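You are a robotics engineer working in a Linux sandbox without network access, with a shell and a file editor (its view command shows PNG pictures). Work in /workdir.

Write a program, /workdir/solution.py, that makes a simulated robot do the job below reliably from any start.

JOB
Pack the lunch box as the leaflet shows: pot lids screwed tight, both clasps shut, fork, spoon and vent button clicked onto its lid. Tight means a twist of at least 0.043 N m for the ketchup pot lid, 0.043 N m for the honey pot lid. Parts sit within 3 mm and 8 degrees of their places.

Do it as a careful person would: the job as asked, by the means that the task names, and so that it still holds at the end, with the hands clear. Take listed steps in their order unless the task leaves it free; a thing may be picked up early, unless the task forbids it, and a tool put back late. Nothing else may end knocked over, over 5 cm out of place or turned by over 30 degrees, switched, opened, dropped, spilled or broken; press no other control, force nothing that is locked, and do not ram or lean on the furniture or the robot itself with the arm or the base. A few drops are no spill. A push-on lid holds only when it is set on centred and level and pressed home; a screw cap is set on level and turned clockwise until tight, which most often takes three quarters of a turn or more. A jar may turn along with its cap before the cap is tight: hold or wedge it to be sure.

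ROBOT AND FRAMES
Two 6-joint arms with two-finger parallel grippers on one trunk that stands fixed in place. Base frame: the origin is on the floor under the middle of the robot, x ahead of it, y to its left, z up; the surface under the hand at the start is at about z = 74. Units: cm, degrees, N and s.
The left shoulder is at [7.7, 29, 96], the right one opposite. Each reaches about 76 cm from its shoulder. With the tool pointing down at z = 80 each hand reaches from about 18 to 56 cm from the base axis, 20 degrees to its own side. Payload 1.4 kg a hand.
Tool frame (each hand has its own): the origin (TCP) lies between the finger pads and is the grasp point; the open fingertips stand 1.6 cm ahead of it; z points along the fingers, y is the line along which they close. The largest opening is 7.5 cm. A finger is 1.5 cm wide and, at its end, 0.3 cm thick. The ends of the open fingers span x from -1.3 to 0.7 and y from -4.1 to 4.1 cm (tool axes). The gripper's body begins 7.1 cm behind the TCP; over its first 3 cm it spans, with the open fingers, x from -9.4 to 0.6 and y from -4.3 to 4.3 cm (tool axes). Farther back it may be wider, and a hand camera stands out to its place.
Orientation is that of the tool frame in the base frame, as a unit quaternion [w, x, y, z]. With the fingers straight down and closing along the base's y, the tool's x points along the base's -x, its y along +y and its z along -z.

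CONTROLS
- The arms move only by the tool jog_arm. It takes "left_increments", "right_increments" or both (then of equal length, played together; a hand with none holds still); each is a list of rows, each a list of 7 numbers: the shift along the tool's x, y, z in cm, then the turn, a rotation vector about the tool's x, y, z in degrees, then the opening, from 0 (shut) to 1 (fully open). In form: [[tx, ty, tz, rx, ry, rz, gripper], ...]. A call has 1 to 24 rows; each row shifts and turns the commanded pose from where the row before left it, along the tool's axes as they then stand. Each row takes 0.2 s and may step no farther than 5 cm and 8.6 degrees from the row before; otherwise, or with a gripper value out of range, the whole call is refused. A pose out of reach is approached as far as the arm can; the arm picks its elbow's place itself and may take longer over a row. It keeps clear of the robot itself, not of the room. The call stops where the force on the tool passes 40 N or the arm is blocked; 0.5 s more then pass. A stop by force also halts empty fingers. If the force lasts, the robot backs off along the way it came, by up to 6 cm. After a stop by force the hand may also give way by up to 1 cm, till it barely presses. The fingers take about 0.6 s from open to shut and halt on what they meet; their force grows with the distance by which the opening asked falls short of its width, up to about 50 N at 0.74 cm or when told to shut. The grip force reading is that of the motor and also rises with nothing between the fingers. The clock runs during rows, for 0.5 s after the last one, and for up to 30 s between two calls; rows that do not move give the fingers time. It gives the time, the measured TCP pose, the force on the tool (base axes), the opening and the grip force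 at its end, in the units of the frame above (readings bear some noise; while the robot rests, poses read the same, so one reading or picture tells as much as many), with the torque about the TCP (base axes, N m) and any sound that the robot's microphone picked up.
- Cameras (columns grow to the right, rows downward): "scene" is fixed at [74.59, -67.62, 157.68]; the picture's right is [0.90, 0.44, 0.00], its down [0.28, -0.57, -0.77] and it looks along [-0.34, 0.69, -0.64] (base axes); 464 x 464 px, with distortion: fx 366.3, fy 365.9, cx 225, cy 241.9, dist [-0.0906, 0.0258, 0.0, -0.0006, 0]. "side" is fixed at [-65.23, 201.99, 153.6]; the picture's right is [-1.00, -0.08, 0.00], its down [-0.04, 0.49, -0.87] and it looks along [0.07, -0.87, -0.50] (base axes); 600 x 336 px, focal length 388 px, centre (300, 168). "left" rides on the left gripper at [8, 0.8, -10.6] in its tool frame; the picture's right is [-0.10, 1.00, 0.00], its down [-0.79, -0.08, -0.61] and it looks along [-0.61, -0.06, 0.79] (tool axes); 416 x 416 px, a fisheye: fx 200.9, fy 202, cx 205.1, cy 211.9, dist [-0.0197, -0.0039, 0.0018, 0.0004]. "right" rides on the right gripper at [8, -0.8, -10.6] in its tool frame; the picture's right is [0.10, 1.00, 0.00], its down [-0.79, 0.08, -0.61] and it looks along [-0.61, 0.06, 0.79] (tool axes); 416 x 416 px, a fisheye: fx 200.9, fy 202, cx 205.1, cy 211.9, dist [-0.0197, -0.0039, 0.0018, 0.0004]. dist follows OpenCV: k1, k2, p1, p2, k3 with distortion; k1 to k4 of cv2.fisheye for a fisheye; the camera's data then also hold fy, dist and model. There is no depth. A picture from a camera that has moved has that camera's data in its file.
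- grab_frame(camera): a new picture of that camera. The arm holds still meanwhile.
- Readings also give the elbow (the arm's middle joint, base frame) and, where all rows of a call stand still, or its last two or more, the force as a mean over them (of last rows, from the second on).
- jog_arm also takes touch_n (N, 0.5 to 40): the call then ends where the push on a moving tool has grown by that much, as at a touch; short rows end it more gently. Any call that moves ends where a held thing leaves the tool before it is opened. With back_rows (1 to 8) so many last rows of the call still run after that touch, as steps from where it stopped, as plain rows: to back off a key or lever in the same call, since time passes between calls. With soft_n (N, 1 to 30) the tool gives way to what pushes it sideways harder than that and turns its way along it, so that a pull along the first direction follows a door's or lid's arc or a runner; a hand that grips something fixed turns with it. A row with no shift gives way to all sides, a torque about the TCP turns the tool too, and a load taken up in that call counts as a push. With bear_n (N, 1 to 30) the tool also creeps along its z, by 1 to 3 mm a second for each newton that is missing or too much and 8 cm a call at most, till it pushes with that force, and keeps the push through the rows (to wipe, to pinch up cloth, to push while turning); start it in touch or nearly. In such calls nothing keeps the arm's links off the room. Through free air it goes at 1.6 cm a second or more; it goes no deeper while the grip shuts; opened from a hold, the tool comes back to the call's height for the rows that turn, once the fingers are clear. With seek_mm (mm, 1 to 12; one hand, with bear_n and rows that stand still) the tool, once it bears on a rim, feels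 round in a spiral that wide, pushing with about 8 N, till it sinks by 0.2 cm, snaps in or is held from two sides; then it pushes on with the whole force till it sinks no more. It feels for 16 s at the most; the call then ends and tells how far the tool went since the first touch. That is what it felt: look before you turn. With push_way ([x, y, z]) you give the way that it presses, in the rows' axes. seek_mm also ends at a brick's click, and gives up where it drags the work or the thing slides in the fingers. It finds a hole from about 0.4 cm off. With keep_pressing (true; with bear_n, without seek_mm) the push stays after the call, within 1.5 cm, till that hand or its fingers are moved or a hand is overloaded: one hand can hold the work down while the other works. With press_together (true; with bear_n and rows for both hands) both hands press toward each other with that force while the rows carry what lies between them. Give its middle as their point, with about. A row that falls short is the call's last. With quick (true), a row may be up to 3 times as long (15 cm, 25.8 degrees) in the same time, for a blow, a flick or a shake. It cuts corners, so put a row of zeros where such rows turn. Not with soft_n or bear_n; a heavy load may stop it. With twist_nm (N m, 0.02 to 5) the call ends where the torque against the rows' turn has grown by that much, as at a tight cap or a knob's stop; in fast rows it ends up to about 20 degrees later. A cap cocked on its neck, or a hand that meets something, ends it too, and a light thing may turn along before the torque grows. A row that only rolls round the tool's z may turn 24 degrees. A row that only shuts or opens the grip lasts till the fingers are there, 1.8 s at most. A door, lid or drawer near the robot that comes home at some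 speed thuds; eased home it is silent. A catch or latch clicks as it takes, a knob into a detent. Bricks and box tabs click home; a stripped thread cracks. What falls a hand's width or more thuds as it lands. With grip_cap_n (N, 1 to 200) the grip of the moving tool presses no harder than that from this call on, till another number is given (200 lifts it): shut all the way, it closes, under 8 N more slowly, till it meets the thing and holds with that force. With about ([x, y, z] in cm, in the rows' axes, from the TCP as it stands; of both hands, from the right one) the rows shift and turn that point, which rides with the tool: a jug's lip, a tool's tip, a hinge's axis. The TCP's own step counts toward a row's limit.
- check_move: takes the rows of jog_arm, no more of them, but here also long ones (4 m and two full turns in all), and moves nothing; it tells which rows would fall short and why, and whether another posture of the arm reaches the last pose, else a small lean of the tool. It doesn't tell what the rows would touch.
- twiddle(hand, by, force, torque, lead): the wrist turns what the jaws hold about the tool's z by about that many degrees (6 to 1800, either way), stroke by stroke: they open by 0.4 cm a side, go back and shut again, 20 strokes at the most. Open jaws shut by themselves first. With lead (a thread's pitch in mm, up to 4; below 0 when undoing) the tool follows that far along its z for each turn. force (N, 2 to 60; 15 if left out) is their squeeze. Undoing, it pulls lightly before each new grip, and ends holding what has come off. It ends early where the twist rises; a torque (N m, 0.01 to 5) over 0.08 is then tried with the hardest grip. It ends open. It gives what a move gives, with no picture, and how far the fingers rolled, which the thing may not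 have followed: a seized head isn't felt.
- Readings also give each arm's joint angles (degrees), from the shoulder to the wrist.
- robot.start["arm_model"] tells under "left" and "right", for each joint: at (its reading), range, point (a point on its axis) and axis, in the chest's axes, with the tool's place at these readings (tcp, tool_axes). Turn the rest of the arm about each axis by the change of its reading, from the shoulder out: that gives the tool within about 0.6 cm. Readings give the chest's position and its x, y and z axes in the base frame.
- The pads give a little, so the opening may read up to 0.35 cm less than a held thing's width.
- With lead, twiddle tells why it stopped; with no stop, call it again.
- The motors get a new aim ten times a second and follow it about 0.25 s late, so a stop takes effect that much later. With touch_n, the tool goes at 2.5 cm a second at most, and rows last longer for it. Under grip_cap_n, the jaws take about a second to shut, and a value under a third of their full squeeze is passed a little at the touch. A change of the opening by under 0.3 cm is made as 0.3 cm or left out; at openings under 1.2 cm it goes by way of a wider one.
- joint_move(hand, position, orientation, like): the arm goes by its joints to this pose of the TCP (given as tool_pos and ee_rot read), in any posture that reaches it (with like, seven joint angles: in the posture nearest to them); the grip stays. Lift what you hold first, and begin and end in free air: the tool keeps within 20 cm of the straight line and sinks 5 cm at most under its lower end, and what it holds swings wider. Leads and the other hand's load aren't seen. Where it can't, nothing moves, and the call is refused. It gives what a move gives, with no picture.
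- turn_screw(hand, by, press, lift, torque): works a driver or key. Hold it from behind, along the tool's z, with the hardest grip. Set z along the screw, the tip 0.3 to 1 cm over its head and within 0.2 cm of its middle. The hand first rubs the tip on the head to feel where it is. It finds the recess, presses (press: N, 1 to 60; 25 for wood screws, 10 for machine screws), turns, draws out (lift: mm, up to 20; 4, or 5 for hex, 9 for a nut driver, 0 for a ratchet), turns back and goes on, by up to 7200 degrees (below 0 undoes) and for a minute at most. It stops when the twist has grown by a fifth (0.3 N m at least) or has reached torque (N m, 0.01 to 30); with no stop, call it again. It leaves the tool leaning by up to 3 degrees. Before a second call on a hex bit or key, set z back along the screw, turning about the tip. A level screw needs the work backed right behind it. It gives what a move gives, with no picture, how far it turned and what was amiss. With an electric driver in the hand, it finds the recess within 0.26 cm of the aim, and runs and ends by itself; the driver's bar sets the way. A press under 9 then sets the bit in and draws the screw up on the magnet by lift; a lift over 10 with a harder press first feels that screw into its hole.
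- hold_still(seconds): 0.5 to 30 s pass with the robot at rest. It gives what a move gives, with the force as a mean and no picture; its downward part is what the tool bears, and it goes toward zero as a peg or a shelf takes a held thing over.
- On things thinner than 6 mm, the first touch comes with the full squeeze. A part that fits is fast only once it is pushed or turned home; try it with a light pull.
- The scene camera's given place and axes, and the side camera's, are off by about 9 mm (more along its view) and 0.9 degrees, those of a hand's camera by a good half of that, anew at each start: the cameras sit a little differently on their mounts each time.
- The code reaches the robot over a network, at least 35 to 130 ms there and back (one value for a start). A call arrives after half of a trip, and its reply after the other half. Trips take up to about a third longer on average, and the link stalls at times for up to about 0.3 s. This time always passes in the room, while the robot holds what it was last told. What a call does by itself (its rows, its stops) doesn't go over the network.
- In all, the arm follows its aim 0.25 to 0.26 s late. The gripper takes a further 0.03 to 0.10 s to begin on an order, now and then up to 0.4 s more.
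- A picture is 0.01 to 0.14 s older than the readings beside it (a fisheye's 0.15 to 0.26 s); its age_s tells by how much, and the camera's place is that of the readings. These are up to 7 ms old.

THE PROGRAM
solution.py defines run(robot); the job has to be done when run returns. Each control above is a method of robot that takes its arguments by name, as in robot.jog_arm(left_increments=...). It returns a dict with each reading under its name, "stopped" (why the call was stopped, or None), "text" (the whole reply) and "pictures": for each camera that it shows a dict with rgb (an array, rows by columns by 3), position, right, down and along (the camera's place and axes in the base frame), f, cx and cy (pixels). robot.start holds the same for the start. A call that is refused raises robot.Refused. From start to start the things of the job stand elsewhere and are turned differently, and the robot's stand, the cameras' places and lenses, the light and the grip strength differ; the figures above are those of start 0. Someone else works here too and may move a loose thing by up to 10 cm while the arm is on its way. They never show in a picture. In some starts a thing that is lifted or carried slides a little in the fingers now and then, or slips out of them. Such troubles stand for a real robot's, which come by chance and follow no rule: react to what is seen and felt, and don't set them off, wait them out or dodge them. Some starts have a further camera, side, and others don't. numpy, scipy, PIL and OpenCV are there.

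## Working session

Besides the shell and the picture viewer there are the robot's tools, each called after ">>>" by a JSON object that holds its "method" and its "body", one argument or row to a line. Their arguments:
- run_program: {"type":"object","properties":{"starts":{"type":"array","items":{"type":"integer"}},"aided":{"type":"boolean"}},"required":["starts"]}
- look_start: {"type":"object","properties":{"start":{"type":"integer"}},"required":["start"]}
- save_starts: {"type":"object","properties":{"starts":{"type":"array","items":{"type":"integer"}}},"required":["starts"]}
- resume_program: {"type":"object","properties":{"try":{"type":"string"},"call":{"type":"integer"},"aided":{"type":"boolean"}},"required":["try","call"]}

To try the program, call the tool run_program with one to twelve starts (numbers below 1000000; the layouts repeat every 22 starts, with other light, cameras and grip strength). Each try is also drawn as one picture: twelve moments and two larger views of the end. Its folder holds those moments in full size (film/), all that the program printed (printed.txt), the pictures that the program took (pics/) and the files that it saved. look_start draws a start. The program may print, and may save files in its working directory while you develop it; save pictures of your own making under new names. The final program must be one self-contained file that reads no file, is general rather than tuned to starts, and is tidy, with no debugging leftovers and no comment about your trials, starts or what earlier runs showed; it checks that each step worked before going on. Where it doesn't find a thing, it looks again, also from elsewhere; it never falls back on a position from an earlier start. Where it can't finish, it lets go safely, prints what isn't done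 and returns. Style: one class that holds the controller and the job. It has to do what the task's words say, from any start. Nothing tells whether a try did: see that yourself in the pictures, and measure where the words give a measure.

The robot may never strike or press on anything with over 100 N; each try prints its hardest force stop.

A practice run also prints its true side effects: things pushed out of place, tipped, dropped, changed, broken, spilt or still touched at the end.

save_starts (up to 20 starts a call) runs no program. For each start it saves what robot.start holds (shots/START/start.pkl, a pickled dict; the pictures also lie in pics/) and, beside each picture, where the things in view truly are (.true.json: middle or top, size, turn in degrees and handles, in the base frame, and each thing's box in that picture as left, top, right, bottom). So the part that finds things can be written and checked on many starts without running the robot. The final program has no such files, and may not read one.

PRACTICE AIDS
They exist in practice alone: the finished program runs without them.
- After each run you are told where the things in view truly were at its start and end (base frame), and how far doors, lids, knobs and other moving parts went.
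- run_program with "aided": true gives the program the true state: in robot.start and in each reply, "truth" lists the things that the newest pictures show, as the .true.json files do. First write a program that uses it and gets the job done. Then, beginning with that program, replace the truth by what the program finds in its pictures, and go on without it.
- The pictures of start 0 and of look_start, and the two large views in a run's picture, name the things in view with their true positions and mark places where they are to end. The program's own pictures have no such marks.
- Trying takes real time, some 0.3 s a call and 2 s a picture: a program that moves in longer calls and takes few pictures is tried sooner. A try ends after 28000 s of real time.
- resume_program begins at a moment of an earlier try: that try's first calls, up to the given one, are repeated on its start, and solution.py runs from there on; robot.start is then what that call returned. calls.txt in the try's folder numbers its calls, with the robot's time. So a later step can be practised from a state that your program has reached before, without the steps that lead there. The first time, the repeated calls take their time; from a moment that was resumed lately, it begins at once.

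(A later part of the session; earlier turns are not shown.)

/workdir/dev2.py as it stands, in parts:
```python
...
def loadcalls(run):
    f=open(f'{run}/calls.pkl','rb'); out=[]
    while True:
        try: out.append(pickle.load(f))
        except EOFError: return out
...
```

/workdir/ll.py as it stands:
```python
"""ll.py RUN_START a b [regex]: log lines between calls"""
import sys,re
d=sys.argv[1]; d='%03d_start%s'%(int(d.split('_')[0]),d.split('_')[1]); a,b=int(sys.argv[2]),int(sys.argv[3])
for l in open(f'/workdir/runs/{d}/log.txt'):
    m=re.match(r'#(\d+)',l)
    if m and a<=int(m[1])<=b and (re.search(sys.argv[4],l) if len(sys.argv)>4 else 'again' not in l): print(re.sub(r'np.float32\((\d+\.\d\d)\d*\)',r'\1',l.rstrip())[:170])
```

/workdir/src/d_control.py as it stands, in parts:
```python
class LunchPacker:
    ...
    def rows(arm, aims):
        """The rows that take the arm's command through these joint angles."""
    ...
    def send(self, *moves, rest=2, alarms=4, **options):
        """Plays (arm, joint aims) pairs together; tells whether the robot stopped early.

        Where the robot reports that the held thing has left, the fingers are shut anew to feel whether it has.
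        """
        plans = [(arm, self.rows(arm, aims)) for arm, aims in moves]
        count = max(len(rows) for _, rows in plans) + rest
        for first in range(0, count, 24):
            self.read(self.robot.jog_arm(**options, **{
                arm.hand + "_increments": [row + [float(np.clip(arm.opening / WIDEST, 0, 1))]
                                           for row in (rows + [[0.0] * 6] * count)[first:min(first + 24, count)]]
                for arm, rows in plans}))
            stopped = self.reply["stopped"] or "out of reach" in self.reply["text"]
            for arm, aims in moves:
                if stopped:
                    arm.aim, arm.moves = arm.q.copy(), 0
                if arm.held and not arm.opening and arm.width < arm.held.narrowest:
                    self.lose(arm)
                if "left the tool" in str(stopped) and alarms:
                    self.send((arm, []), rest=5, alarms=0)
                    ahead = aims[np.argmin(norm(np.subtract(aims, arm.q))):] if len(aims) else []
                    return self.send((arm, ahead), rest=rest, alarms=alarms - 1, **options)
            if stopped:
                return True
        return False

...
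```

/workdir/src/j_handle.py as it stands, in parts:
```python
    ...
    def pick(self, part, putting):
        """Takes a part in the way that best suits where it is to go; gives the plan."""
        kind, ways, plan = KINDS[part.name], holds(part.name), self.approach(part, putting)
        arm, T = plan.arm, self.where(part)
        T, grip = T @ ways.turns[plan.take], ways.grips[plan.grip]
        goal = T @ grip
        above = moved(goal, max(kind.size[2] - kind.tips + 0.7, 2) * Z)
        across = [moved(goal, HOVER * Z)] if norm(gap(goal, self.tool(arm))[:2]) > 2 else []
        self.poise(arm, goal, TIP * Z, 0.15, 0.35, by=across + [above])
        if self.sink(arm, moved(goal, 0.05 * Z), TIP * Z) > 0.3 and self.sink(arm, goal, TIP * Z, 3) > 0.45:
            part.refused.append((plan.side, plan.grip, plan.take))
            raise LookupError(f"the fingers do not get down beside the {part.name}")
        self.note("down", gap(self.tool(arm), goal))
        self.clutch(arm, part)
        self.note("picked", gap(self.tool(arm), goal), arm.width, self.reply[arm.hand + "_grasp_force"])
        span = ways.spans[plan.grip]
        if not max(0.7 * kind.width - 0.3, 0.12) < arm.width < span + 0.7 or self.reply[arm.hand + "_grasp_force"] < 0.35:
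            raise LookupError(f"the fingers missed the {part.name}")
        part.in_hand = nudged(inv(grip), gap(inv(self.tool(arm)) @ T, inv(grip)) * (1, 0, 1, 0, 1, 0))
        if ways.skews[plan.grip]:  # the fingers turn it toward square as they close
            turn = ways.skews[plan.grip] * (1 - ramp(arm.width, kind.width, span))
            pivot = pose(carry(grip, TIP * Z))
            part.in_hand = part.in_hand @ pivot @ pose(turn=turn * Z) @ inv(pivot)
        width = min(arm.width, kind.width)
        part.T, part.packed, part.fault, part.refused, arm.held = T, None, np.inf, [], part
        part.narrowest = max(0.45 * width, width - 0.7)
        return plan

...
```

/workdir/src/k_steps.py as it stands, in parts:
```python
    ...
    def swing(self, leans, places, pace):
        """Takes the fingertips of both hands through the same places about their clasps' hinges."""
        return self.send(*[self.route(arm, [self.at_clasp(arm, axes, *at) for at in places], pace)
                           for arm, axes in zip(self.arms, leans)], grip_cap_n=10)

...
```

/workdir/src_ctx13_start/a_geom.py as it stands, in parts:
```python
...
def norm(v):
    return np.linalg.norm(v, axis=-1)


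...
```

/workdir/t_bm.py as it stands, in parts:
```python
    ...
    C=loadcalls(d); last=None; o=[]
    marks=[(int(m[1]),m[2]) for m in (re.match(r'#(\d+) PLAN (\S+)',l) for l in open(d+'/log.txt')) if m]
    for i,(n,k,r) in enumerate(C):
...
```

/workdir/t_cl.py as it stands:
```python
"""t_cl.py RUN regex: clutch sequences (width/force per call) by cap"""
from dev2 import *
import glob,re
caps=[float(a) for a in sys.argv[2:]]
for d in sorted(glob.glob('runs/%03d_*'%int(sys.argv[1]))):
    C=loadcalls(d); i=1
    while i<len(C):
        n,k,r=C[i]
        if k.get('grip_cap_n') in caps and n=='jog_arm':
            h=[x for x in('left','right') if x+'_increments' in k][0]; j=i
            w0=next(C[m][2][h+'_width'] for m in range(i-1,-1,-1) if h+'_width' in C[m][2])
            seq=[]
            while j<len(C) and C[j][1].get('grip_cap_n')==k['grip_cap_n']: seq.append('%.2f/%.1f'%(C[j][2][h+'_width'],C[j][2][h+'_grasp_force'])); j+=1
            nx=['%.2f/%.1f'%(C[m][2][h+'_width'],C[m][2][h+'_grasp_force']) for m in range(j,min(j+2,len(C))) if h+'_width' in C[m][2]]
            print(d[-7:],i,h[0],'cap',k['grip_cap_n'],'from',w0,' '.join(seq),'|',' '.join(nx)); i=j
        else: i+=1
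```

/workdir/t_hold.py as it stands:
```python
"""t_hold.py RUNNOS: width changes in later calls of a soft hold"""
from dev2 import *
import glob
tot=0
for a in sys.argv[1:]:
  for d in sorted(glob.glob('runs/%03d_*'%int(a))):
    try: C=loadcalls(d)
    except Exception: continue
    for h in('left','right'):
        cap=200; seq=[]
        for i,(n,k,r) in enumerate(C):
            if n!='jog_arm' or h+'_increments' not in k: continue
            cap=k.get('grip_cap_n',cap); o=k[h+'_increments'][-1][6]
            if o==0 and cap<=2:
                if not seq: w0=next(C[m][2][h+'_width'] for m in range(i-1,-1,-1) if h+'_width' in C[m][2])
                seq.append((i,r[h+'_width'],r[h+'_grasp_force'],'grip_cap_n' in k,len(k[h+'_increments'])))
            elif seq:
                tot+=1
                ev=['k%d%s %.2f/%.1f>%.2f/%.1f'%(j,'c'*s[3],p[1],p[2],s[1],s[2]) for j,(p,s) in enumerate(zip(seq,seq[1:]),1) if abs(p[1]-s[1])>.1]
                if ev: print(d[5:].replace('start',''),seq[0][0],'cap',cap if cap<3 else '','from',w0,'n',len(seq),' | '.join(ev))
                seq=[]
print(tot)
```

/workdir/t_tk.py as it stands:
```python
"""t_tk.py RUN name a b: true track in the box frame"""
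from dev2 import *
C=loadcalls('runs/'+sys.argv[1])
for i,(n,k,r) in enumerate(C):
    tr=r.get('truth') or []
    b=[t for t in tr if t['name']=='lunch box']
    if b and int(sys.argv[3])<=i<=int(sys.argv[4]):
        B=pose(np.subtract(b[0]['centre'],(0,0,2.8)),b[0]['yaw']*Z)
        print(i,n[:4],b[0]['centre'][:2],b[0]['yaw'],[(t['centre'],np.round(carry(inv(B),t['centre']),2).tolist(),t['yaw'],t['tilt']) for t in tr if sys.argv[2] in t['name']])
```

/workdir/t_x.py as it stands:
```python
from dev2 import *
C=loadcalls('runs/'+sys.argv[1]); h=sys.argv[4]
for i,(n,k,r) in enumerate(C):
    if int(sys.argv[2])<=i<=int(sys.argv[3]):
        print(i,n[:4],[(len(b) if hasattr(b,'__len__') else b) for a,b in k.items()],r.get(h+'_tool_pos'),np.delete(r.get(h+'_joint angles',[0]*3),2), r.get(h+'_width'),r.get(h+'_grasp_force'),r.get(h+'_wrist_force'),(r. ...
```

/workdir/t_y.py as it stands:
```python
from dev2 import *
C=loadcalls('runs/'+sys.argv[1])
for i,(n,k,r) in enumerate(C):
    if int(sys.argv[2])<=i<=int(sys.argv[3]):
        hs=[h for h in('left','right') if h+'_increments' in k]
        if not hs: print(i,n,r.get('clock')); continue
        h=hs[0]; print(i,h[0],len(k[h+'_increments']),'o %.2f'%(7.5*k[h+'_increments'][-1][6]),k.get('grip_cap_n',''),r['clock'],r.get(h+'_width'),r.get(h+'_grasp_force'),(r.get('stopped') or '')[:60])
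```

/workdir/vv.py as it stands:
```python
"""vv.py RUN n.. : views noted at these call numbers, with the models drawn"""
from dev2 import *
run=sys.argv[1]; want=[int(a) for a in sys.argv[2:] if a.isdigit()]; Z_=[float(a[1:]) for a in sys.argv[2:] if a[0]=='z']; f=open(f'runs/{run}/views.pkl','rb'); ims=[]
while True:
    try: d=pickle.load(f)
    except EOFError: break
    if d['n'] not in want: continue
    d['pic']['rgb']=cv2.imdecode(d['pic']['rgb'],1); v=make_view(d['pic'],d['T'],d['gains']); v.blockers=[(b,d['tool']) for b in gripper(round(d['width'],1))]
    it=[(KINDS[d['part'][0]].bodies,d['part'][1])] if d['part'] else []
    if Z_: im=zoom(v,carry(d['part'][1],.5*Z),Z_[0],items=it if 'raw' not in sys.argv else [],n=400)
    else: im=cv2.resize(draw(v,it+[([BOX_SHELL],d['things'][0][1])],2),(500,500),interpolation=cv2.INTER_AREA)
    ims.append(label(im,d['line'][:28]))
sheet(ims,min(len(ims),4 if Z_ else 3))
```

```bash
cd /workdir; python3 t_tk.py 053_start37 ice 293 302;  python3 t_tk.py 053_start32 ice 241 255; python3 t_tk.py 053_start34 ice 221 237 | awk 'NR%2==0'; python3 t_tk.py 053_start31 ice 242 278 | awk 'NR%3==0'; python3 t_x.py 053_start37 295 301 right | cut -c1-120; python3 vv.py 053_start37 293 296 303
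```

```text
293 grab [40.5, 1.0] -91.0 [([40.6, 8.7, 83.1], [-7.7, -0.03, 8.3], -91.0, 1)]
294 jog_ [40.5, 1.0] -91.0 [([40.7, 8.6, 76.7], [-7.6, 0.07, 1.9], -91.0, 1)]
295 jog_ [40.5, 1.0] -91.0 [([40.6, 8.7, 76.6], [-7.7, -0.03, 1.8], -91.0, 1)]
296 grab [40.5, 1.0] -91.0 [([40.6, 8.7, 76.6], [-7.7, -0.03, 1.8], -91.0, 1)]
297 jog_ [40.5, 1.0] -91.0 [([40.6, 8.7, 76.5], [-7.7, -0.03, 1.7], -91.0, 1)]
298 jog_ [40.5, 1.0] -91.0 [([40.6, 8.7, 76.5], [-7.7, -0.03, 1.7], -91.0, 1)]
299 jog_ [40.5, 1.0] -91.0 [([40.6, 8.7, 75.9], [-7.7, -0.03, 1.1], -91.0, 0)]
300 jog_ [40.5, 1.0] -91.0 [([40.6, 8.5, 75.9], [-7.5, -0.03, 1.1], -91.0, 0)]
301 grab [40.5, 1.0] -91.0 [([40.6, 8.5, 75.9], [-7.5, -0.03, 1.1], -91.0, 0)]
302 jog_ [40.5, 1.0] -91.0 [([40.6, 8.5, 75.9], [-7.5, -0.03, 1.1], -91.0, 0)]
241 jog_ [40.7, -4.6] -91.0 [([41.0, 3.4, 77.2], [-8.0, 0.16, 2.4], 89.0, 1)]
242 grab [40.7, -4.6] -91.0 [([41.0, 3.4, 77.2], [-8.0, 0.16, 2.4], 89.0, 1)]
243 jog_ [40.7, -4.6] -91.0 [([40.9, 3.2, 77.2], [-7.8, 0.06, 2.4], 89.0, 0)]
244 jog_ [40.7, -4.6] -91.0 [([41.0, 3.4, 77.2], [-8.0, 0.16, 2.4], 89.0, 0)]
245 jog_ [40.7, -4.6] -91.0 [([41.0, 3.4, 77.2], [-8.0, 0.16, 2.4], 89.0, 0)]
246 jog_ [40.7, -4.6] -91.0 [([41.0, 3.4, 77.2], [-8.0, 0.16, 2.4], 89.0, 0)]
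247 jog_ [40.7, -4.6] -91.0 [([40.7, 3.1, 76.6], [-7.7, -0.13, 1.8], 89.0, 1)]
248 jog_ [40.7, -4.6] -91.0 [([40.7, 3.1, 76.6], [-7.7, -0.13, 1.8], 89.0, 1)]
249 jog_ [40.7, -4.6] -91.0 [([40.8, 3.2, 76.6], [-7.8, -0.04, 1.8], 89.0, 1)]
250 jog_ [40.7, -4.6] -91.0 [([40.8, 3.2, 76.6], [-7.8, -0.04, 1.8], 89.0, 1)]
251 jog_ [40.7, -4.6] -91.0 [([40.8, 3.2, 76.6], [-7.8, -0.04, 1.8], 89.0, 1)]
252 jog_ [40.7, -4.5] -91.0 [([40.8, 3.0, 75.9], [-7.5, -0.03, 1.1], 89.0, 0)]
253 jog_ [40.7, -4.5] -91.0 [([40.8, 3.0, 75.9], [-7.5, -0.03, 1.1], 89.0, 0)]
254 grab [40.7, -4.5] -91.0 [([40.8, 3.0, 75.9], [-7.5, -0.03, 1.1], 89.0, 0)]
255 jog_ [40.7, -4.5] -91.0 [([40.8, 3.0, 75.9], [-7.5, -0.03, 1.1], 89.0, 0)]
222 grab [41.9, -2.3] -67.0 [([38.9, 5.0, 76.5], [-7.89, 0.09, 1.7], -67.0, 1)]
224 jog_ [41.9, -2.3] -67.0 [([38.9, 4.9, 76.3], [-7.8, 0.05, 1.5], -67.0, 1)]
226 jog_ [41.9, -2.3] -67.0 [([39.1, 5.1, 76.3], [-7.91, 0.31, 1.5], -67.0, 2)]
228 jog_ [41.9, -2.3] -67.0 [([39.1, 5.1, 76.2], [-7.91, 0.31, 1.4], -67.0, 2)]
230 jog_ [41.9, -2.3] -67.0 [([38.9, 4.9, 76.2], [-7.8, 0.05, 1.4], -67.0, 1)]
232 jog_ [41.9, -2.3] -67.0 [([39.3, 5.3, 76.3], [-8.01, 0.58, 1.5], -67.0, 2)]
234 jog_ [41.9, -2.3] -67.0 [([38.9, 4.9, 76.1], [-7.8, 0.05, 1.3], -67.0, 1)]
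236 jog_ [41.8, -2.3] -67.0 [([39.0, 4.8, 75.9], [-7.63, 0.2, 1.1], -67.0, 0)]
244 jog_ [40.3, -4.6] 113.0 [([43.5, -11.7, 76.7], [-7.79, -0.17, 1.9], -67.0, 2)]
247 jog_ [40.3, -4.6] 113.0 [([43.4, -11.7, 76.7], [-7.75, -0.08, 1.9], -67.0, 2)]
250 jog_ [40.3, -4.6] 113.0 [([43.4, -11.7, 76.7], [-7.75, -0.08, 1.9], -67.0, 2)]
253 jog_ [40.3, -4.6] 113.0 [([43.4, -11.8, 76.2], [-7.84, -0.04, 1.4], -67.0, 2)]
256 jog_ [40.3, -4.6] 113.0 [([43.3, -11.8, 76.3], [-7.8, 0.05, 1.5], -67.0, 2)]
259 jog_ [40.3, -4.6] 113.0 [([43.3, -11.8, 76.3], [-7.8, 0.05, 1.5], -67.0, 2)]
262 jog_ [40.3, -4.6] 113.0 [([43.1, -11.9, 76.3], [-7.81, 0.27, 1.5], -67.0, 1)]
265 jog_ [40.3, -4.6] 113.0 [([43.2, -11.8, 76.3], [-7.76, 0.14, 1.5], -67.0, 2)]
268 jog_ [40.3, -4.6] 113.0 [([43.3, -11.9, 76.3], [-7.89, 0.09, 1.5], -67.0, 1)]
271 jog_ [40.3, -4.6] 113.0 [([43.3, -11.8, 76.3], [-7.8, 0.05, 1.5], -67.0, 2)]
274 jog_ [40.3, -4.6] 113.0 [([43.2, -11.8, 76.4], [-7.76, 0.14, 1.6], -67.0, 1)]
277 jog_ [40.3, -4.6] 113.0 [([43.1, -11.7, 75.9], [-7.63, 0.2, 1.1], -67.0, 0)]
295 jog_ [2] [40.68, 8.77, 78.22] [47.4 65.1 48.8 56.9 99.4 51.8] 4.15 16.2 [0.2, 0.4, 0.0] 
296 grab [5] None [0 0] None None None 
297 jog_ [2] [40.64, 8.78, 78.12] [47.4 65.1 49.  56.6 99.3 51.8] 4.15 17.1 [-1.8, -1.5, 0.3] 
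298 jog_ [3] [40.65, 8.78, 78.13] [47.4 65.1 49.  56.6 99.3 51.8] 4.15 16.1 [-1.9, -1.7, -0.8] 
299 jog_ [3] [40.64, 8.78, 78.13] [47.4 65.1 49.  56.7 99.3 51.8] 4.46 0.0 [-2.5, -1.5, -0.8] 
300 jog_ [200, 8] [39.97, 8.84, 83.96] [48.  61.3 43.  66.6 99.3 52.3] 4.46 0.0 [0.1, -1.5, -1.9] 
301 grab [5] None [0 0] None None None 
```

View /workdir/v/a.png

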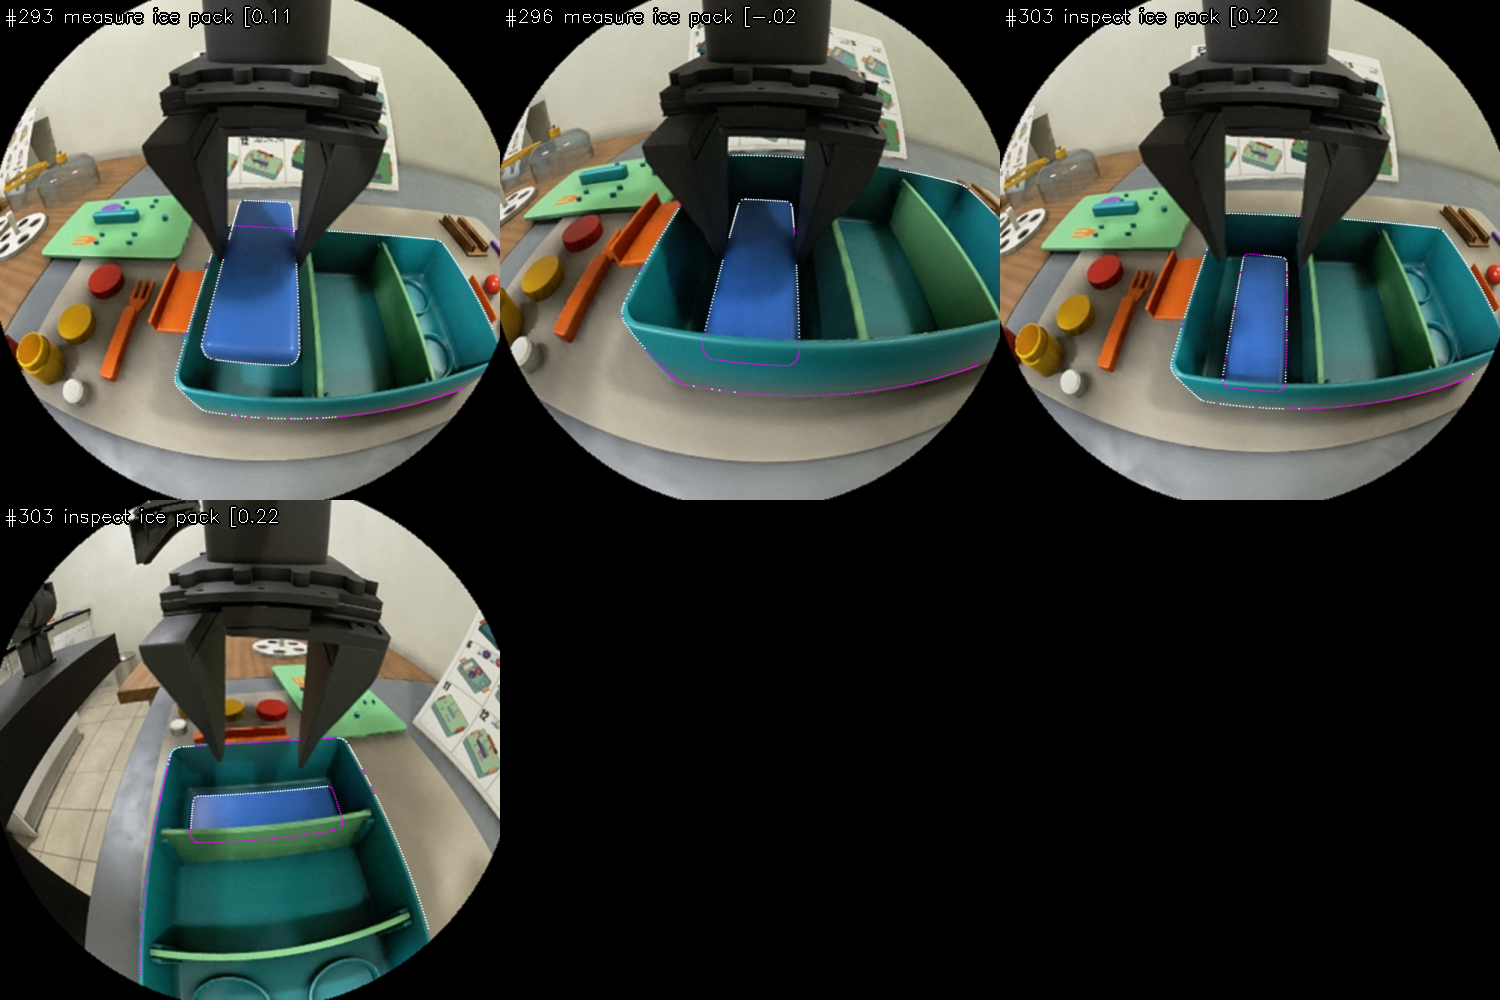

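```bash
cd /workdir; cat > t_br.py <<'E'
"""t_br.py name RUNNOS: laid / lies / END against the truth"""
import sys,glob,re,numpy as np
name=sys.argv[1]
def vec(s): return [np.array([float(x) for x in v.split()]) for v in re.findall(r'\[([^\]]*)\]',s)]
for a in sys.argv[2:]:
  for d in sorted(glob.glob('runs/%03d_*'%int(a))):
    cur=None; o=[]
    for l in open(d+'/log.txt'):
        w=l.split()
        if len(w)<3: continue
        if w[1]=='PLAN': cur=name in l; p=w[-2]
        if not cur: continue
        if w[1]=='laid': o.append('laid %5.2f %5.2f %5.2f'%tuple(vec(l)[0][:3]))
        if w[1]=='lies': o.append('lies %5.2f %5.2f'%tuple(vec(l)[0][:2]))
        if w[1]=='END':
            v=vec(l); t=max(v[1:],key=lambda t:t[2]) if v[1:] else np.zeros(3)
            print(d[6:].replace('start',''),w[0],'p'+p[:-3],' '.join(o),'END %5.2f %5.2f %5.2f'%tuple(v[0][:3]),'true %.2f %.2f'%tuple(t[:2])); o=[]
E
python3 t_br.py bread 52 53; python3 t_cl.py 53 1 1.5 | grep start36; python3 t_hold.py 53
```

```text
52_0 #333 p14 laid  0.08  0.00 -0.10 lies  0.03  0.04 END  0.02 -0.03  0.01 true -7.80 -0.08
52_0 #361 p21 laid  0.00  0.13  0.15 lies -0.05  0.12 END -0.04  0.11  0.11 true -7.85 0.05
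52_1 #443 p14 laid  0.04  0.01  0.05 lies  0.09 -0.01 END  0.11 -0.09  0.02 true -7.69 -0.03
52_1 #478 p14 laid -0.03  0.09 -0.04 lies  0.01  0.08 END  0.03 -0.01  0.02 true -7.81 0.04
52_3 #279 p0 laid  0.07 -0.01  0.03 lies  0.06  0.18 laid  0.07 -0.03  0.03 lies  0.13  0.03 END  0.15 -0.02  0.27 true -7.67 -0.03
52_3 #319 p0 laid  0.01  0.02  0.07 lies -0.02  0.16 laid  0.02 -0.06 -0.07 lies -0.03 -0.03 END  0.01 -0.04  0.18 true -7.80 -0.08
52_4 #319 p14 laid -0.07  0.13 -0.00 lies -0.10  0.15 laid  0.01 -0.08 -0.11 lies -0.09 -0.01 END -0.09 -0.08  0.02 true -7.93 -0.12
52_4 #344 p14 laid -0.01  0.04  0.10 lies -0.01 -0.04 END  0.02 -0.12  0.07 true -7.83 -0.14
52_5 #326 p0 laid  0.00 -0.17  0.26 lies  0.03 -0.21 END -0.02 -0.26  0.17 true -7.74 -0.21
52_5 #356 p7 laid  0.00 -0.04  0.14 lies  0.00 -0.09 END -0.03 -0.14  0.19 true -7.80 -0.08
52_5 #397 p7 laid -0.01 -0.13 -0.02 lies  0.01 -0.17 laid -0.00 -0.05 -0.00 lies  0.03 -0.02 END -0.03 -0.09  0.10 true -7.80 -0.08
52_6 #278 p14 laid -0.03 -0.03 -0.03 lies -0.14  0.00 END -0.11 -0.06  0.10 true -7.91 -0.06
52_6 #306 p21 laid  0.06  0.06  0.12 lies  0.04 -0.07 END  0.06 -0.17  0.04 true -7.73 -0.19
52_7 #312 p0 laid -0.06 -0.05  0.03 lies -0.07 -0.21 laid -0.01  0.00 -0.05 lies -0.03 -0.06 END -0.01  0.10  0.06 true -7.80 0.19
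52_7 #349 p0 laid -0.02 -0.09  0.00 lies  0.00 -0.16 laid -0.04 -0.05 -0.02 lies -0.03 -0.11 END -0.02 -0.10  0.13 true -7.79 -0.04
52_8 #300 p7 laid  0.10 -0.04 -0.02 lies  0.09  0.04 END  0.12 -0.01  0.03 true -7.71 -0.10
52_8 #325 p7 laid -0.01  0.03  0.00 lies  0.13  0.00 END  0.13 -0.01  0.02 true -7.71 -0.10
53_24 #277 p7 laid  0.02 -0.03  0.01 lies -0.00 -0.02 END  0.05 -0.06 -0.01 true -7.70 -0.10
53_24 #347 p7 laid  0.06  0.02  0.09 lies  0.02 -0.01 END  0.06 -0.06  0.08 true -7.80 -0.10
53_31 #319 p0 laid -0.01 -0.05  0.03 lies  0.02 -0.17 laid -0.00  0.19  0.01 lies  0.00  0.08 END  0.03  0.19  0.06 true -7.81 0.27
53_31 #343 p0 laid  0.03 -0.01 -0.10 lies  0.01 -0.14 END  0.04 -0.10 -0.06 true -7.79 -0.17
53_32 #296 p7 laid -0.12  0.12  0.43 lies -0.05  0.29 END -0.07  0.17  0.05 true -7.90 0.16
53_32 #341 p14 laid -0.12  0.08  0.06 lies -0.11  0.21 laid  0.04 -0.02  0.05 lies -0.04 -0.05 END -0.02 -0.20  0.09 true -7.80 -0.24
53_33 #318 p7 laid -0.07  0.04  0.03 lies -0.14  0.22 laid  0.05 -0.07  0.12 lies  0.08  0.06 END  0.07 -0.15  0.17 true -7.70 -0.33
53_33 #340 p7 laid -0.01 -0.06  0.08 lies -0.05  0.02 END -0.02 -0.10  0.15 true -7.80 -0.24
53_34 #270 p7 laid  0.01 -0.11  0.02 lies  0.11 -0.09 END  0.10 -0.07  0.07 true -7.71 0.01
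53_34 #302 p7 laid -0.04  0.05  0.07 lies -0.05  0.12 END -0.06  0.22  0.14 true -7.94 0.22
53_34 #324 p0 laid -0.01 -0.05  0.08 lies  0.05  0.04 END  0.07 -0.02  0.01 true -7.80 0.05
53_35 #294 p14 laid -0.00 -0.02 -0.02 lies  0.02  0.06 END  0.02 -0.02  0.02 true -7.80 -0.08
53_35 #335 p14 laid  0.05 -0.01 -0.10 lies -0.01  0.09 END  0.02  0.04  0.06 true -7.80 -0.08
53_36 #307 p14 laid -0.02  0.08  0.09 lies -0.04  0.12 END -0.03 -0.02  0.08 true -7.79 -0.17
53_36 #331 p14 laid  0.05  0.01  0.06 lies  0.00  0.00 END  0.06 -0.02  0.04 true -7.84 -0.04
53_37 #325 p21 laid -0.01  0.09  0.14 lies -0.11  0.06 END -0.05 -0.08  0.09 true -7.80 -0.04
53_37 #350 p21 laid  0.02  0.05  0.08 lies -0.00 -0.03 END  0.03 -0.08  0.05 true -7.80 -0.04
start36 149 r cap 1 from 4.71 2.85/2.6 | 2.85/2.6 2.85/2.6
start36 285 r cap 1.5 from 5.34 3.27/1.8 | 3.27/2.4 3.27/1.6
start36 315 r cap 1.5 from 4.28 2.37/7.4 | 2.44/6.1 2.44/6.4
start36 392 l cap 1.5 from 5.22 3.15/1.2 | 3.15/1.5 3.15/1.2
start36 418 r cap 1 from 4.76 2.76/4.9 | 2.76/4.7 2.76/5.4
053_33 419 cap 1.5 from 5.17 n 12 k2 3.12/3.5>3.01/5.5
43
```

```bash
cd /workdir; python3 t_br.py ' cup' 52 53; python3 ll.py 53_36 307 322; python3 t_y.py 053_start36 313 318; python3 t_tk.py 053_start36 'bread f' 313 317; python3 t_cl.py 53 1.5 1 | awk '{print $7,$8}' | sort -n | tr '\n' ';'
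```

```text
52_0 #383 p0 laid  0.02 -0.05 -0.01 lies  0.04  0.01 END  0.01 -0.03  0.08 true 0.02 -3.68
52_0 #410 p14 laid -0.05  0.08  0.11 lies -0.04  0.13 END -0.03  0.10  0.10 true -0.02 3.68
52_1 #510 p0 laid -0.02 -0.08  0.08 lies -0.14  0.05 END  0.04 -0.10  0.09 true -0.07 -3.71
52_1 #540 p7 laid  0.04  0.03  0.12 lies  0.04  0.05 END  0.05  0.02  0.10 true -0.01 3.59
52_3 #340 p0 laid  0.04 -0.10  0.03 lies  0.10 -0.04 END  0.10 -0.04  0.05 true 0.06 -3.58
52_3 #367 p7 laid  0.02 -0.08  0.01 lies -0.00 -0.02 END -0.01  0.01  0.19 true 0.07 3.64
52_4 #374 p0 laid -0.00  0.03  0.03 lies -0.00  0.09 END -0.02  0.06  0.08 true -0.11 -3.57
52_4 #404 p7 laid  0.01  0.06  0.05 lies  0.05  0.09 END  0.04  0.06  0.09 true 0.03 3.69
52_6 #334 p0 laid  0.03 -0.04  0.07 lies -0.01  0.03 END -0.00 -0.01  0.03 true -0.07 -3.63
52_6 #381 p7 laid  0.15  0.17  0.14 lies  0.15  0.23 laid  0.01  0.09  0.09 lies -0.08  0.05 END -0.07  0.01  0.14 true -0.13 3.67
52_7 #377 p0 laid  0.06 -0.12  0.07 lies  0.04 -0.10 END  0.05 -0.08  0.08 true 0.03 -3.62
52_7 #403 p7 laid  0.00 -0.04  0.03 lies  0.08 -0.10 END  0.06 -0.04  0.09 true 0.06 3.58
52_8 #351 p0 laid  0.01  0.09  0.06 lies  0.04  0.09 END  0.03  0.01  0.05 true 0.05 -3.55
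52_8 #379 p7 laid -0.09  0.12  0.10 lies -0.10  0.05 END -0.11  0.07  0.06 true -0.23 3.68
53_24 #374 p0 laid  0.05  0.07 -0.09 lies  0.00  0.05 END  0.02 -0.02  0.09 true -0.00 -3.60
53_24 #396 p7 laid  0.07 -0.01  0.07 lies  0.05  0.09 END  0.07  0.06  0.11 true 0.00 3.70
53_31 #419 p7 laid -0.09  0.02  0.12 lies -0.02 -0.03 END -0.03  0.00  0.12 true -0.00 -3.58
53_31 #460 p0 laid  0.02 -0.04  0.10 lies  0.00 -0.23 laid -0.01 -0.03  0.00 lies -0.01 -0.04 END  0.00 -0.01  0.02 true 0.00 3.58
53_32 #371 p0 laid  0.03 -0.04  0.13 lies -0.04  0.06 END -0.05  0.03  0.06 true -0.04 -3.60
53_32 #449 p7 laid -0.07  0.12  0.10 lies -0.01  0.23 laid -0.04  0.12  0.07 lies -0.11  0.11 laid -0.15  0.28  0.64 lies -0.11  0.27 END -0.09  0.25  0.10 true -0.07 3.80
53_33 #386 p0 laid -0.11  0.07  0.04 lies -0.15  0.07 laid -0.08  0.12  0.07 lies  0.03  0.19 laid -0.01  0.09 -0.00 lies  0.00  0.08 END  0.00  0.03  0.10 true -0.04 -3.60
53_33 #412 p7 laid -0.05  0.09  0.10 lies -0.03  0.12 END -0.07  0.10  0.14 true -0.16 3.60
53_34 #346 p0 laid  0.03  0.04  0.12 lies -0.01  0.13 END -0.03  0.07  0.06 true 0.04 -3.49
53_34 #382 p7 laid -0.03 -0.00  0.12 lies  0.01  0.02 END  0.02  0.01  0.07 true 0.04 3.68
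53_35 #378 p35 laid  0.03 -0.07  0.04 lies -0.10 -0.20 laid  0.06 -0.08  0.06 lies -0.13  0.08 END  0.14  0.26  0.12 true 0.14 -3.40
53_35 #414 p0 laid -0.00  0.11  0.06 lies  0.07  0.19 laid -0.11 -0.08  0.03 lies -0.02 -0.07 END -0.00 -0.14  0.04 true -0.01 -3.77
53_35 #451 p7 laid  0.05 -0.05  0.04 lies  0.16  0.01 laid  0.06  0.03 -0.02 lies  0.01  0.09 END -0.03  0.07  0.08 true -0.02 3.68
53_36 #360 p0 laid -0.01  0.03  0.06 lies  0.02  0.13 END  0.01  0.14  0.05 true 0.04 -3.49
53_36 #384 p14 laid  0.05  0.05  0.08 lies  0.05  0.02 END  0.06 -0.05  0.14 true 0.09 3.55
53_37 #390 p0 laid  0.03  0.03  0.05 lies  0.05 -0.18 laid  0.04  0.03  0.01 lies  0.12 -0.05 END  0.13 -0.13  0.09 true 0.06 -3.70
53_37 #413 p14 laid  0.09 -0.06  0.07 lies  0.04 -0.03 END  0.07 -0.09  0.12 true 0.04 3.50
#307 inspect bread [-.06 -.03 .08 -.36 1.51 .54] 0.83 0.42 (0.66, 196.75)
#307 inspect bread [-.06 -.03 .08 -.36 1.51 .54] 0.83 0.42 (0.86, 177.72)
#307 END bread 0.28 [-.03 -.02 .08 -.36 1.51 .54] [-7.79 -.17 1.80 -179.0 .00]
#307 SAVED bread
#307 PLAN bread right 2.05 14.00 0.15
#310 locate bread [-.33 -.04 .18 .05 .14 -.60] 0.39 0.97 0.41
#314 down [0.15 .13 .14 .36 .29 -.07]
#315 picked [0.15 .17 .19 .44 .44 -.02] 2.37 7.40
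#319 measure bread [0.12 -.07 -.08 -.42 .70 .38] 0.84 0.46
313 r 2 o 4.30  535.1 4.28 0.0 
314 r 2 o 4.30  536.1 4.28 0.0 
315 r 15 o 0.00 1.5 540.2 2.37 7.4 
316 r 4 o 0.00  541.6 2.44 6.1 
317 r 24 o 0.00  547.0 2.44 6.4 
318 r 2 o 0.00  548.0 2.44 5.8 
313 jog_ [42.9, 0.6] -67.0 [([40.1, -22.7, 75.6], [20.35, -11.68, 0.8], 74.0, 0), ([39.7, 7.7, 77.4], [-7.79, -0.17, 2.6], 114.0, 0)]
314 jog_ [42.9, 0.6] -67.0 [([40.1, -22.7, 75.6], [20.35, -11.68, 0.8], 74.0, 0), ([39.7, 7.7, 77.4], [-7.79, -0.17, 2.6], 114.0, 0)]
315 jog_ [42.9, 0.6] -67.0 [([40.2, -22.5, 75.6], [20.21, -11.51, 0.8], 73.0, 0), ([39.7, 7.7, 77.4], [-7.79, -0.17, 2.6], 114.0, 0)]
316 jog_ [42.9, 0.6] -67.0 [([40.2, -22.5, 79.5], [20.21, -11.51, 4.7], 73.0, 0), ([39.7, 7.7, 77.4], [-7.79, -0.17, 2.6], 114.0, 0)]
317 jog_ [42.9, 0.6] -67.0 [([40.0, 7.9, 83.0], [-7.85, 0.18, 8.2], 113.0, 1), ([39.7, 7.7, 77.4], [-7.79, -0.17, 2.6], 114.0, 0)]
3.34 2.73/4.4;4.28 2.37/7.4;4.29 3.31/1.6;4.51 3.26/1.5;4.56 3.27/1.1;4.6 2.93/4.5;4.71 2.84/2.1;4.71 2.85/2.6;4.71 2.93/1.1;4.72 2.84/1.3;4.72 2.86/1.3;4.73 3.48/1.6;4.74 2.87/1.3;4.76 2.76/4.9;4.77 2.90/1.4;4.79 2.74/4.1;4.8 2.92/1.4;4.8 3.15/4.8;4.97 3.05/3.6;5.09 3.12/5.5;5.11 3.08/3.4;5.15 0.00/0.4;5.17 3.12/3.4;5.18 3.14/3.1;5.18 3.14/6.1;5.19 3.15/4.7;5.21 3.08/4.3;5.22 3.15/1.2;5.24 3.13/5.7;5.31 3.23/2.1;5.33 3.05/4.4;5.34 3.27/1.8;5.34 3.28/1.9;5.34 3.28/2.1;5.35 3.27/1.1;5.35 3.29/1.2;5.36 3.04/2.9;5.37 3.10/2.2;5.37 3.30/1.5;5.38 3.31/1.6;5.38 3.53/2.1;5.39 3.23/2.1;5.4 3.31/1.0;
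```

```bash
cd /workdir; cat > t_du.py <<'E'
from dev2 import *
import glob
for a in sys.argv[1:]:
  o=[]
  for d in sorted(glob.glob('runs/%03d_*'%int(a))):
    C=loadcalls(d); clock=0
    for i,(n,k,r) in enumerate(C):
        if n=='jog_arm' and k.get('grip_cap_n',9)<2 and 'clock' in C[i-1][2]:
            h=[x for x in('left','right') if x+'_increments' in k][0]; rows=np.array(k[h+'_increments']); w0=C[i-1][2][h+'_width']
            if rows[0,6]==0: o.append((round(r['clock']-C[i-1][2]['clock']-.5-.2*len(rows),1),d[5:].replace('start',''),i,k['grip_cap_n'],'row %.2f %.2f'%(norm(rows[0,:3]),norm(rows[0,3:6])),w0,r[h+'_width'],r[h+'_grasp_force']))
  o.sort(); print(len(o),'extra',np.unique([x[0] for x in o],return_counts=True))
  for x in o[::-1][:9]: print(*x)
  print('small rows',[(x[0],x[4],x[5],x[6]) for x in sorted(o,key=lambda x:x[4])[:6]])
E
python3 t_du.py 53 52 51
```

```text
40 extra (array([0. , 0.1, 0.2, 0.6]), array([ 3, 30,  6,  1]))
0.6 053_36 315 1.5 row 0.54 0.83 4.28 2.37 7.4
0.2 053_37 332 1.5 row 0.66 0.92 5.38 3.31 1.6
0.2 053_37 311 1.5 row 0.62 0.93 5.35 3.29 1.2
0.2 053_34 418 1.5 row 1.00 0.99 5.15 0.0 0.4
0.2 053_34 278 1.5 row 0.77 0.95 5.34 3.28 1.9
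0.2 053_34 248 1.5 row 0.35 0.73 5.33 3.05 4.4
0.2 053_31 498 1 row 0.58 0.96 4.71 2.93 1.1
0.1 053_37 452 1 row 0.75 1.15 4.72 2.86 1.3
0.1 053_37 422 1.5 row 0.49 0.76 5.24 3.13 5.7
small rows [(0.1, 'row 0.25 0.52', 5.38, 3.53), (0.1, 'row 0.33 0.57', 4.72, 2.84), (0.1, 'row 0.35 0.54', 5.09, 3.12), (0.2, 'row 0.35 0.73', 5.33, 3.05), (0.1, 'row 0.37 0.52', 4.51, 3.26), (0.0, 'row 0.37 0.76', 5.35, 3.27)]
102 extra (array([0. , 0.1, 0.2, 0.3, 0.5, 0.6, 0.7]), array([14, 58, 21,  3,  2,  2,  2]))
0.7 052_8 413 1 row 0.22 0.14 2.8 2.64 4.6
0.7 052_6 426 1 row 0.02 0.07 2.66 2.66 5.8
0.6 052_6 425 1 row 0.04 0.04 2.92 2.66 5.4
0.6 052_1 574 1 row 0.04 0.10 2.96 2.47 5.0
0.5 052_3 241 1.5 row 0.03 0.02 3.34 2.91 4.9
0.5 052_0 341 1.5 row 0.13 0.05 3.46 2.94 5.7
0.3 052_8 412 1 row 0.69 0.87 4.72 2.8 9.5
0.3 052_8 308 1.5 row 0.71 1.14 5.4 3.36 7.4
0.3 052_0 129 1 row 0.60 0.98 4.72 2.87 0.8
small rows [(0.0, 'row 0.01 0.05', 3.11, 3.11), (0.1, 'row 0.02 0.01', 2.91, 2.91), (0.1, 'row 0.02 0.02', 3.12, 3.12), (0.1, 'row 0.02 0.05', 3.13, 3.13), (0.1, 'row 0.02 0.05', 3.15, 3.11), (0.0, 'row 0.02 0.06', 3.11, 3.11)]
160 extra (array([0. , 0.1, 0.2, 0.3, 0.4, 0.5, 0.6, 0.7, 0.8, 0.9, 2.7]), array([26, 66, 20, 24,  7,  4,  8,  2,  1,  1,  1]))
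2.7 051_17 179 1 row 0.15 0.30 3.12 3.12 5.0
0.9 051_19 166 1 row 0.00 0.00 3.15 2.62 4.4
0.8 051_19 244 1 row 0.01 0.01 3.53 3.12 3.8
0.7 051_17 186 1 row 0.00 0.00 3.29 3.13 5.4
0.7 051_17 158 1 row 0.02 0.02 3.08 2.15 2.4
0.6 051_19 192 1 row 0.01 0.06 3.53 3.08 5.5
0.6 051_19 146 1 row 0.01 0.04 2.96 2.7 4.3
0.6 051_17 207 1 row 0.08 0.16 3.13 3.13 5.1
0.6 051_17 203 1 row 0.01 0.06 3.13 3.13 5.3
small rows [(0.0, 'row 0.00 0.00', 3.19, 3.19), (0.1, 'row 0.00 0.00', 2.93, 2.93), (0.1, 'row 0.00 0.00', 2.81, 2.81), (0.1, 'row 0.00 0.00', 2.81, 2.81), (0.1, 'row 0.00 0.00', 2.81, 2.81), (0.1, 'row 0.00 0.00', 2.77, 2.77)]
```

```bash
cd /workdir; ls runs/051_start17; tail -3 runs/051_start17/calls.txt | cut -c1-200; grep -ril -E 'broken|side effect' runs/05[0-3]_*/*.txt | head; python3 - <<'E'
from dev2 import *
for s in (16,17,18):
    C=loadcalls('runs/051_start%d'%s); last=None
    for i,(n,k,r) in enumerate(C):
        t=[t for t in r.get('truth') or [] if 'tomato' in t['name']]
        if t and 60<i<175:
            now={a:b for a,b in t[0].items() if a in('centre','size','tilt') or a not in ('name','yaw','box','foot_top_z')}
            if str(now)!=last: print(s,i,r.get('right_width'),str(now)[:170])
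            last=str(now)
E
```

```text
calls.pkl
calls.txt
film
film.png
log.txt
pics
printed.txt
solution.py
views.pkl
259 415.5 s jog_arm
260 416.7 s jog_arm
261 419.1 s jog_arm
16 61 7.5 {'centre': [41.4, -26.2, 76.2], 'size': [3.0, 3.0, 2.8], 'tilt': 0}
16 73 2.84 {'centre': [41.4, -26.3, 76.2], 'size': [3.0, 3.0, 2.8], 'tilt': 1}
16 75 3.54 {'centre': [41.4, -26.3, 76.2], 'size': [3.0, 3.0, 2.8], 'tilt': 0}
17 61 7.5 {'centre': [43.2, -26.3, 76.2], 'size': [3.0, 3.0, 2.8], 'tilt': 0}
17 73 2.91 {'centre': [43.2, -26.2, 76.2], 'size': [3.0, 3.0, 2.8], 'tilt': 0}
17 74 2.62 {'centre': [43.3, -26.2, 76.3], 'size': [3.0, 3.0, 2.8], 'tilt': 0}
17 75 2.62 {'centre': [43.4, -26.2, 76.3], 'size': [3.0, 3.0, 2.8], 'tilt': 0}
17 76 3.52 {'centre': [43.4, -26.2, 76.2], 'size': [3.0, 3.0, 2.8], 'tilt': 0}
17 77 2.9 {'centre': [43.4, -26.1, 76.2], 'size': [3.0, 3.0, 2.8], 'tilt': 0}
17 78 2.66 {'centre': [43.5, -26.1, 76.2], 'size': [3.0, 3.0, 2.8], 'tilt': 0}
17 82 2.66 {'centre': [43.5, -26.0, 76.2], 'size': [3.0, 3.0, 2.8], 'tilt': 0}
17 102 2.71 {'centre': [43.6, -25.9, 76.2], 'size': [3.0, 3.0, 2.8], 'tilt': 0}
17 119 2.44 {'centre': [43.5, -25.8, 76.2], 'size': [3.0, 3.0, 2.8], 'tilt': 0}
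17 142 2.42 {'centre': [43.6, -25.8, 76.2], 'size': [3.0, 3.0, 2.8], 'tilt': 0}
17 146 2.44 {'centre': [43.6, -25.7, 76.2], 'size': [3.0, 3.0, 2.8], 'tilt': 0}
17 162 0.9 {'centre': [43.1, -25.6, 76.2], 'size': [3.0, 3.0, 2.8], 'tilt': 1}
17 163 0.0 {'centre': [43.1, -25.6, 76.2], 'size': [3.0, 3.0, 2.8], 'tilt': 0}
18 61 7.5 {'centre': [41.5, -18.2, 76.2], 'size': [3.0, 3.0, 2.8], 'tilt': 0}
18 73 2.77 {'centre': [41.5, -18.3, 76.2], 'size': [3.0, 3.0, 2.8], 'tilt': 0}
```

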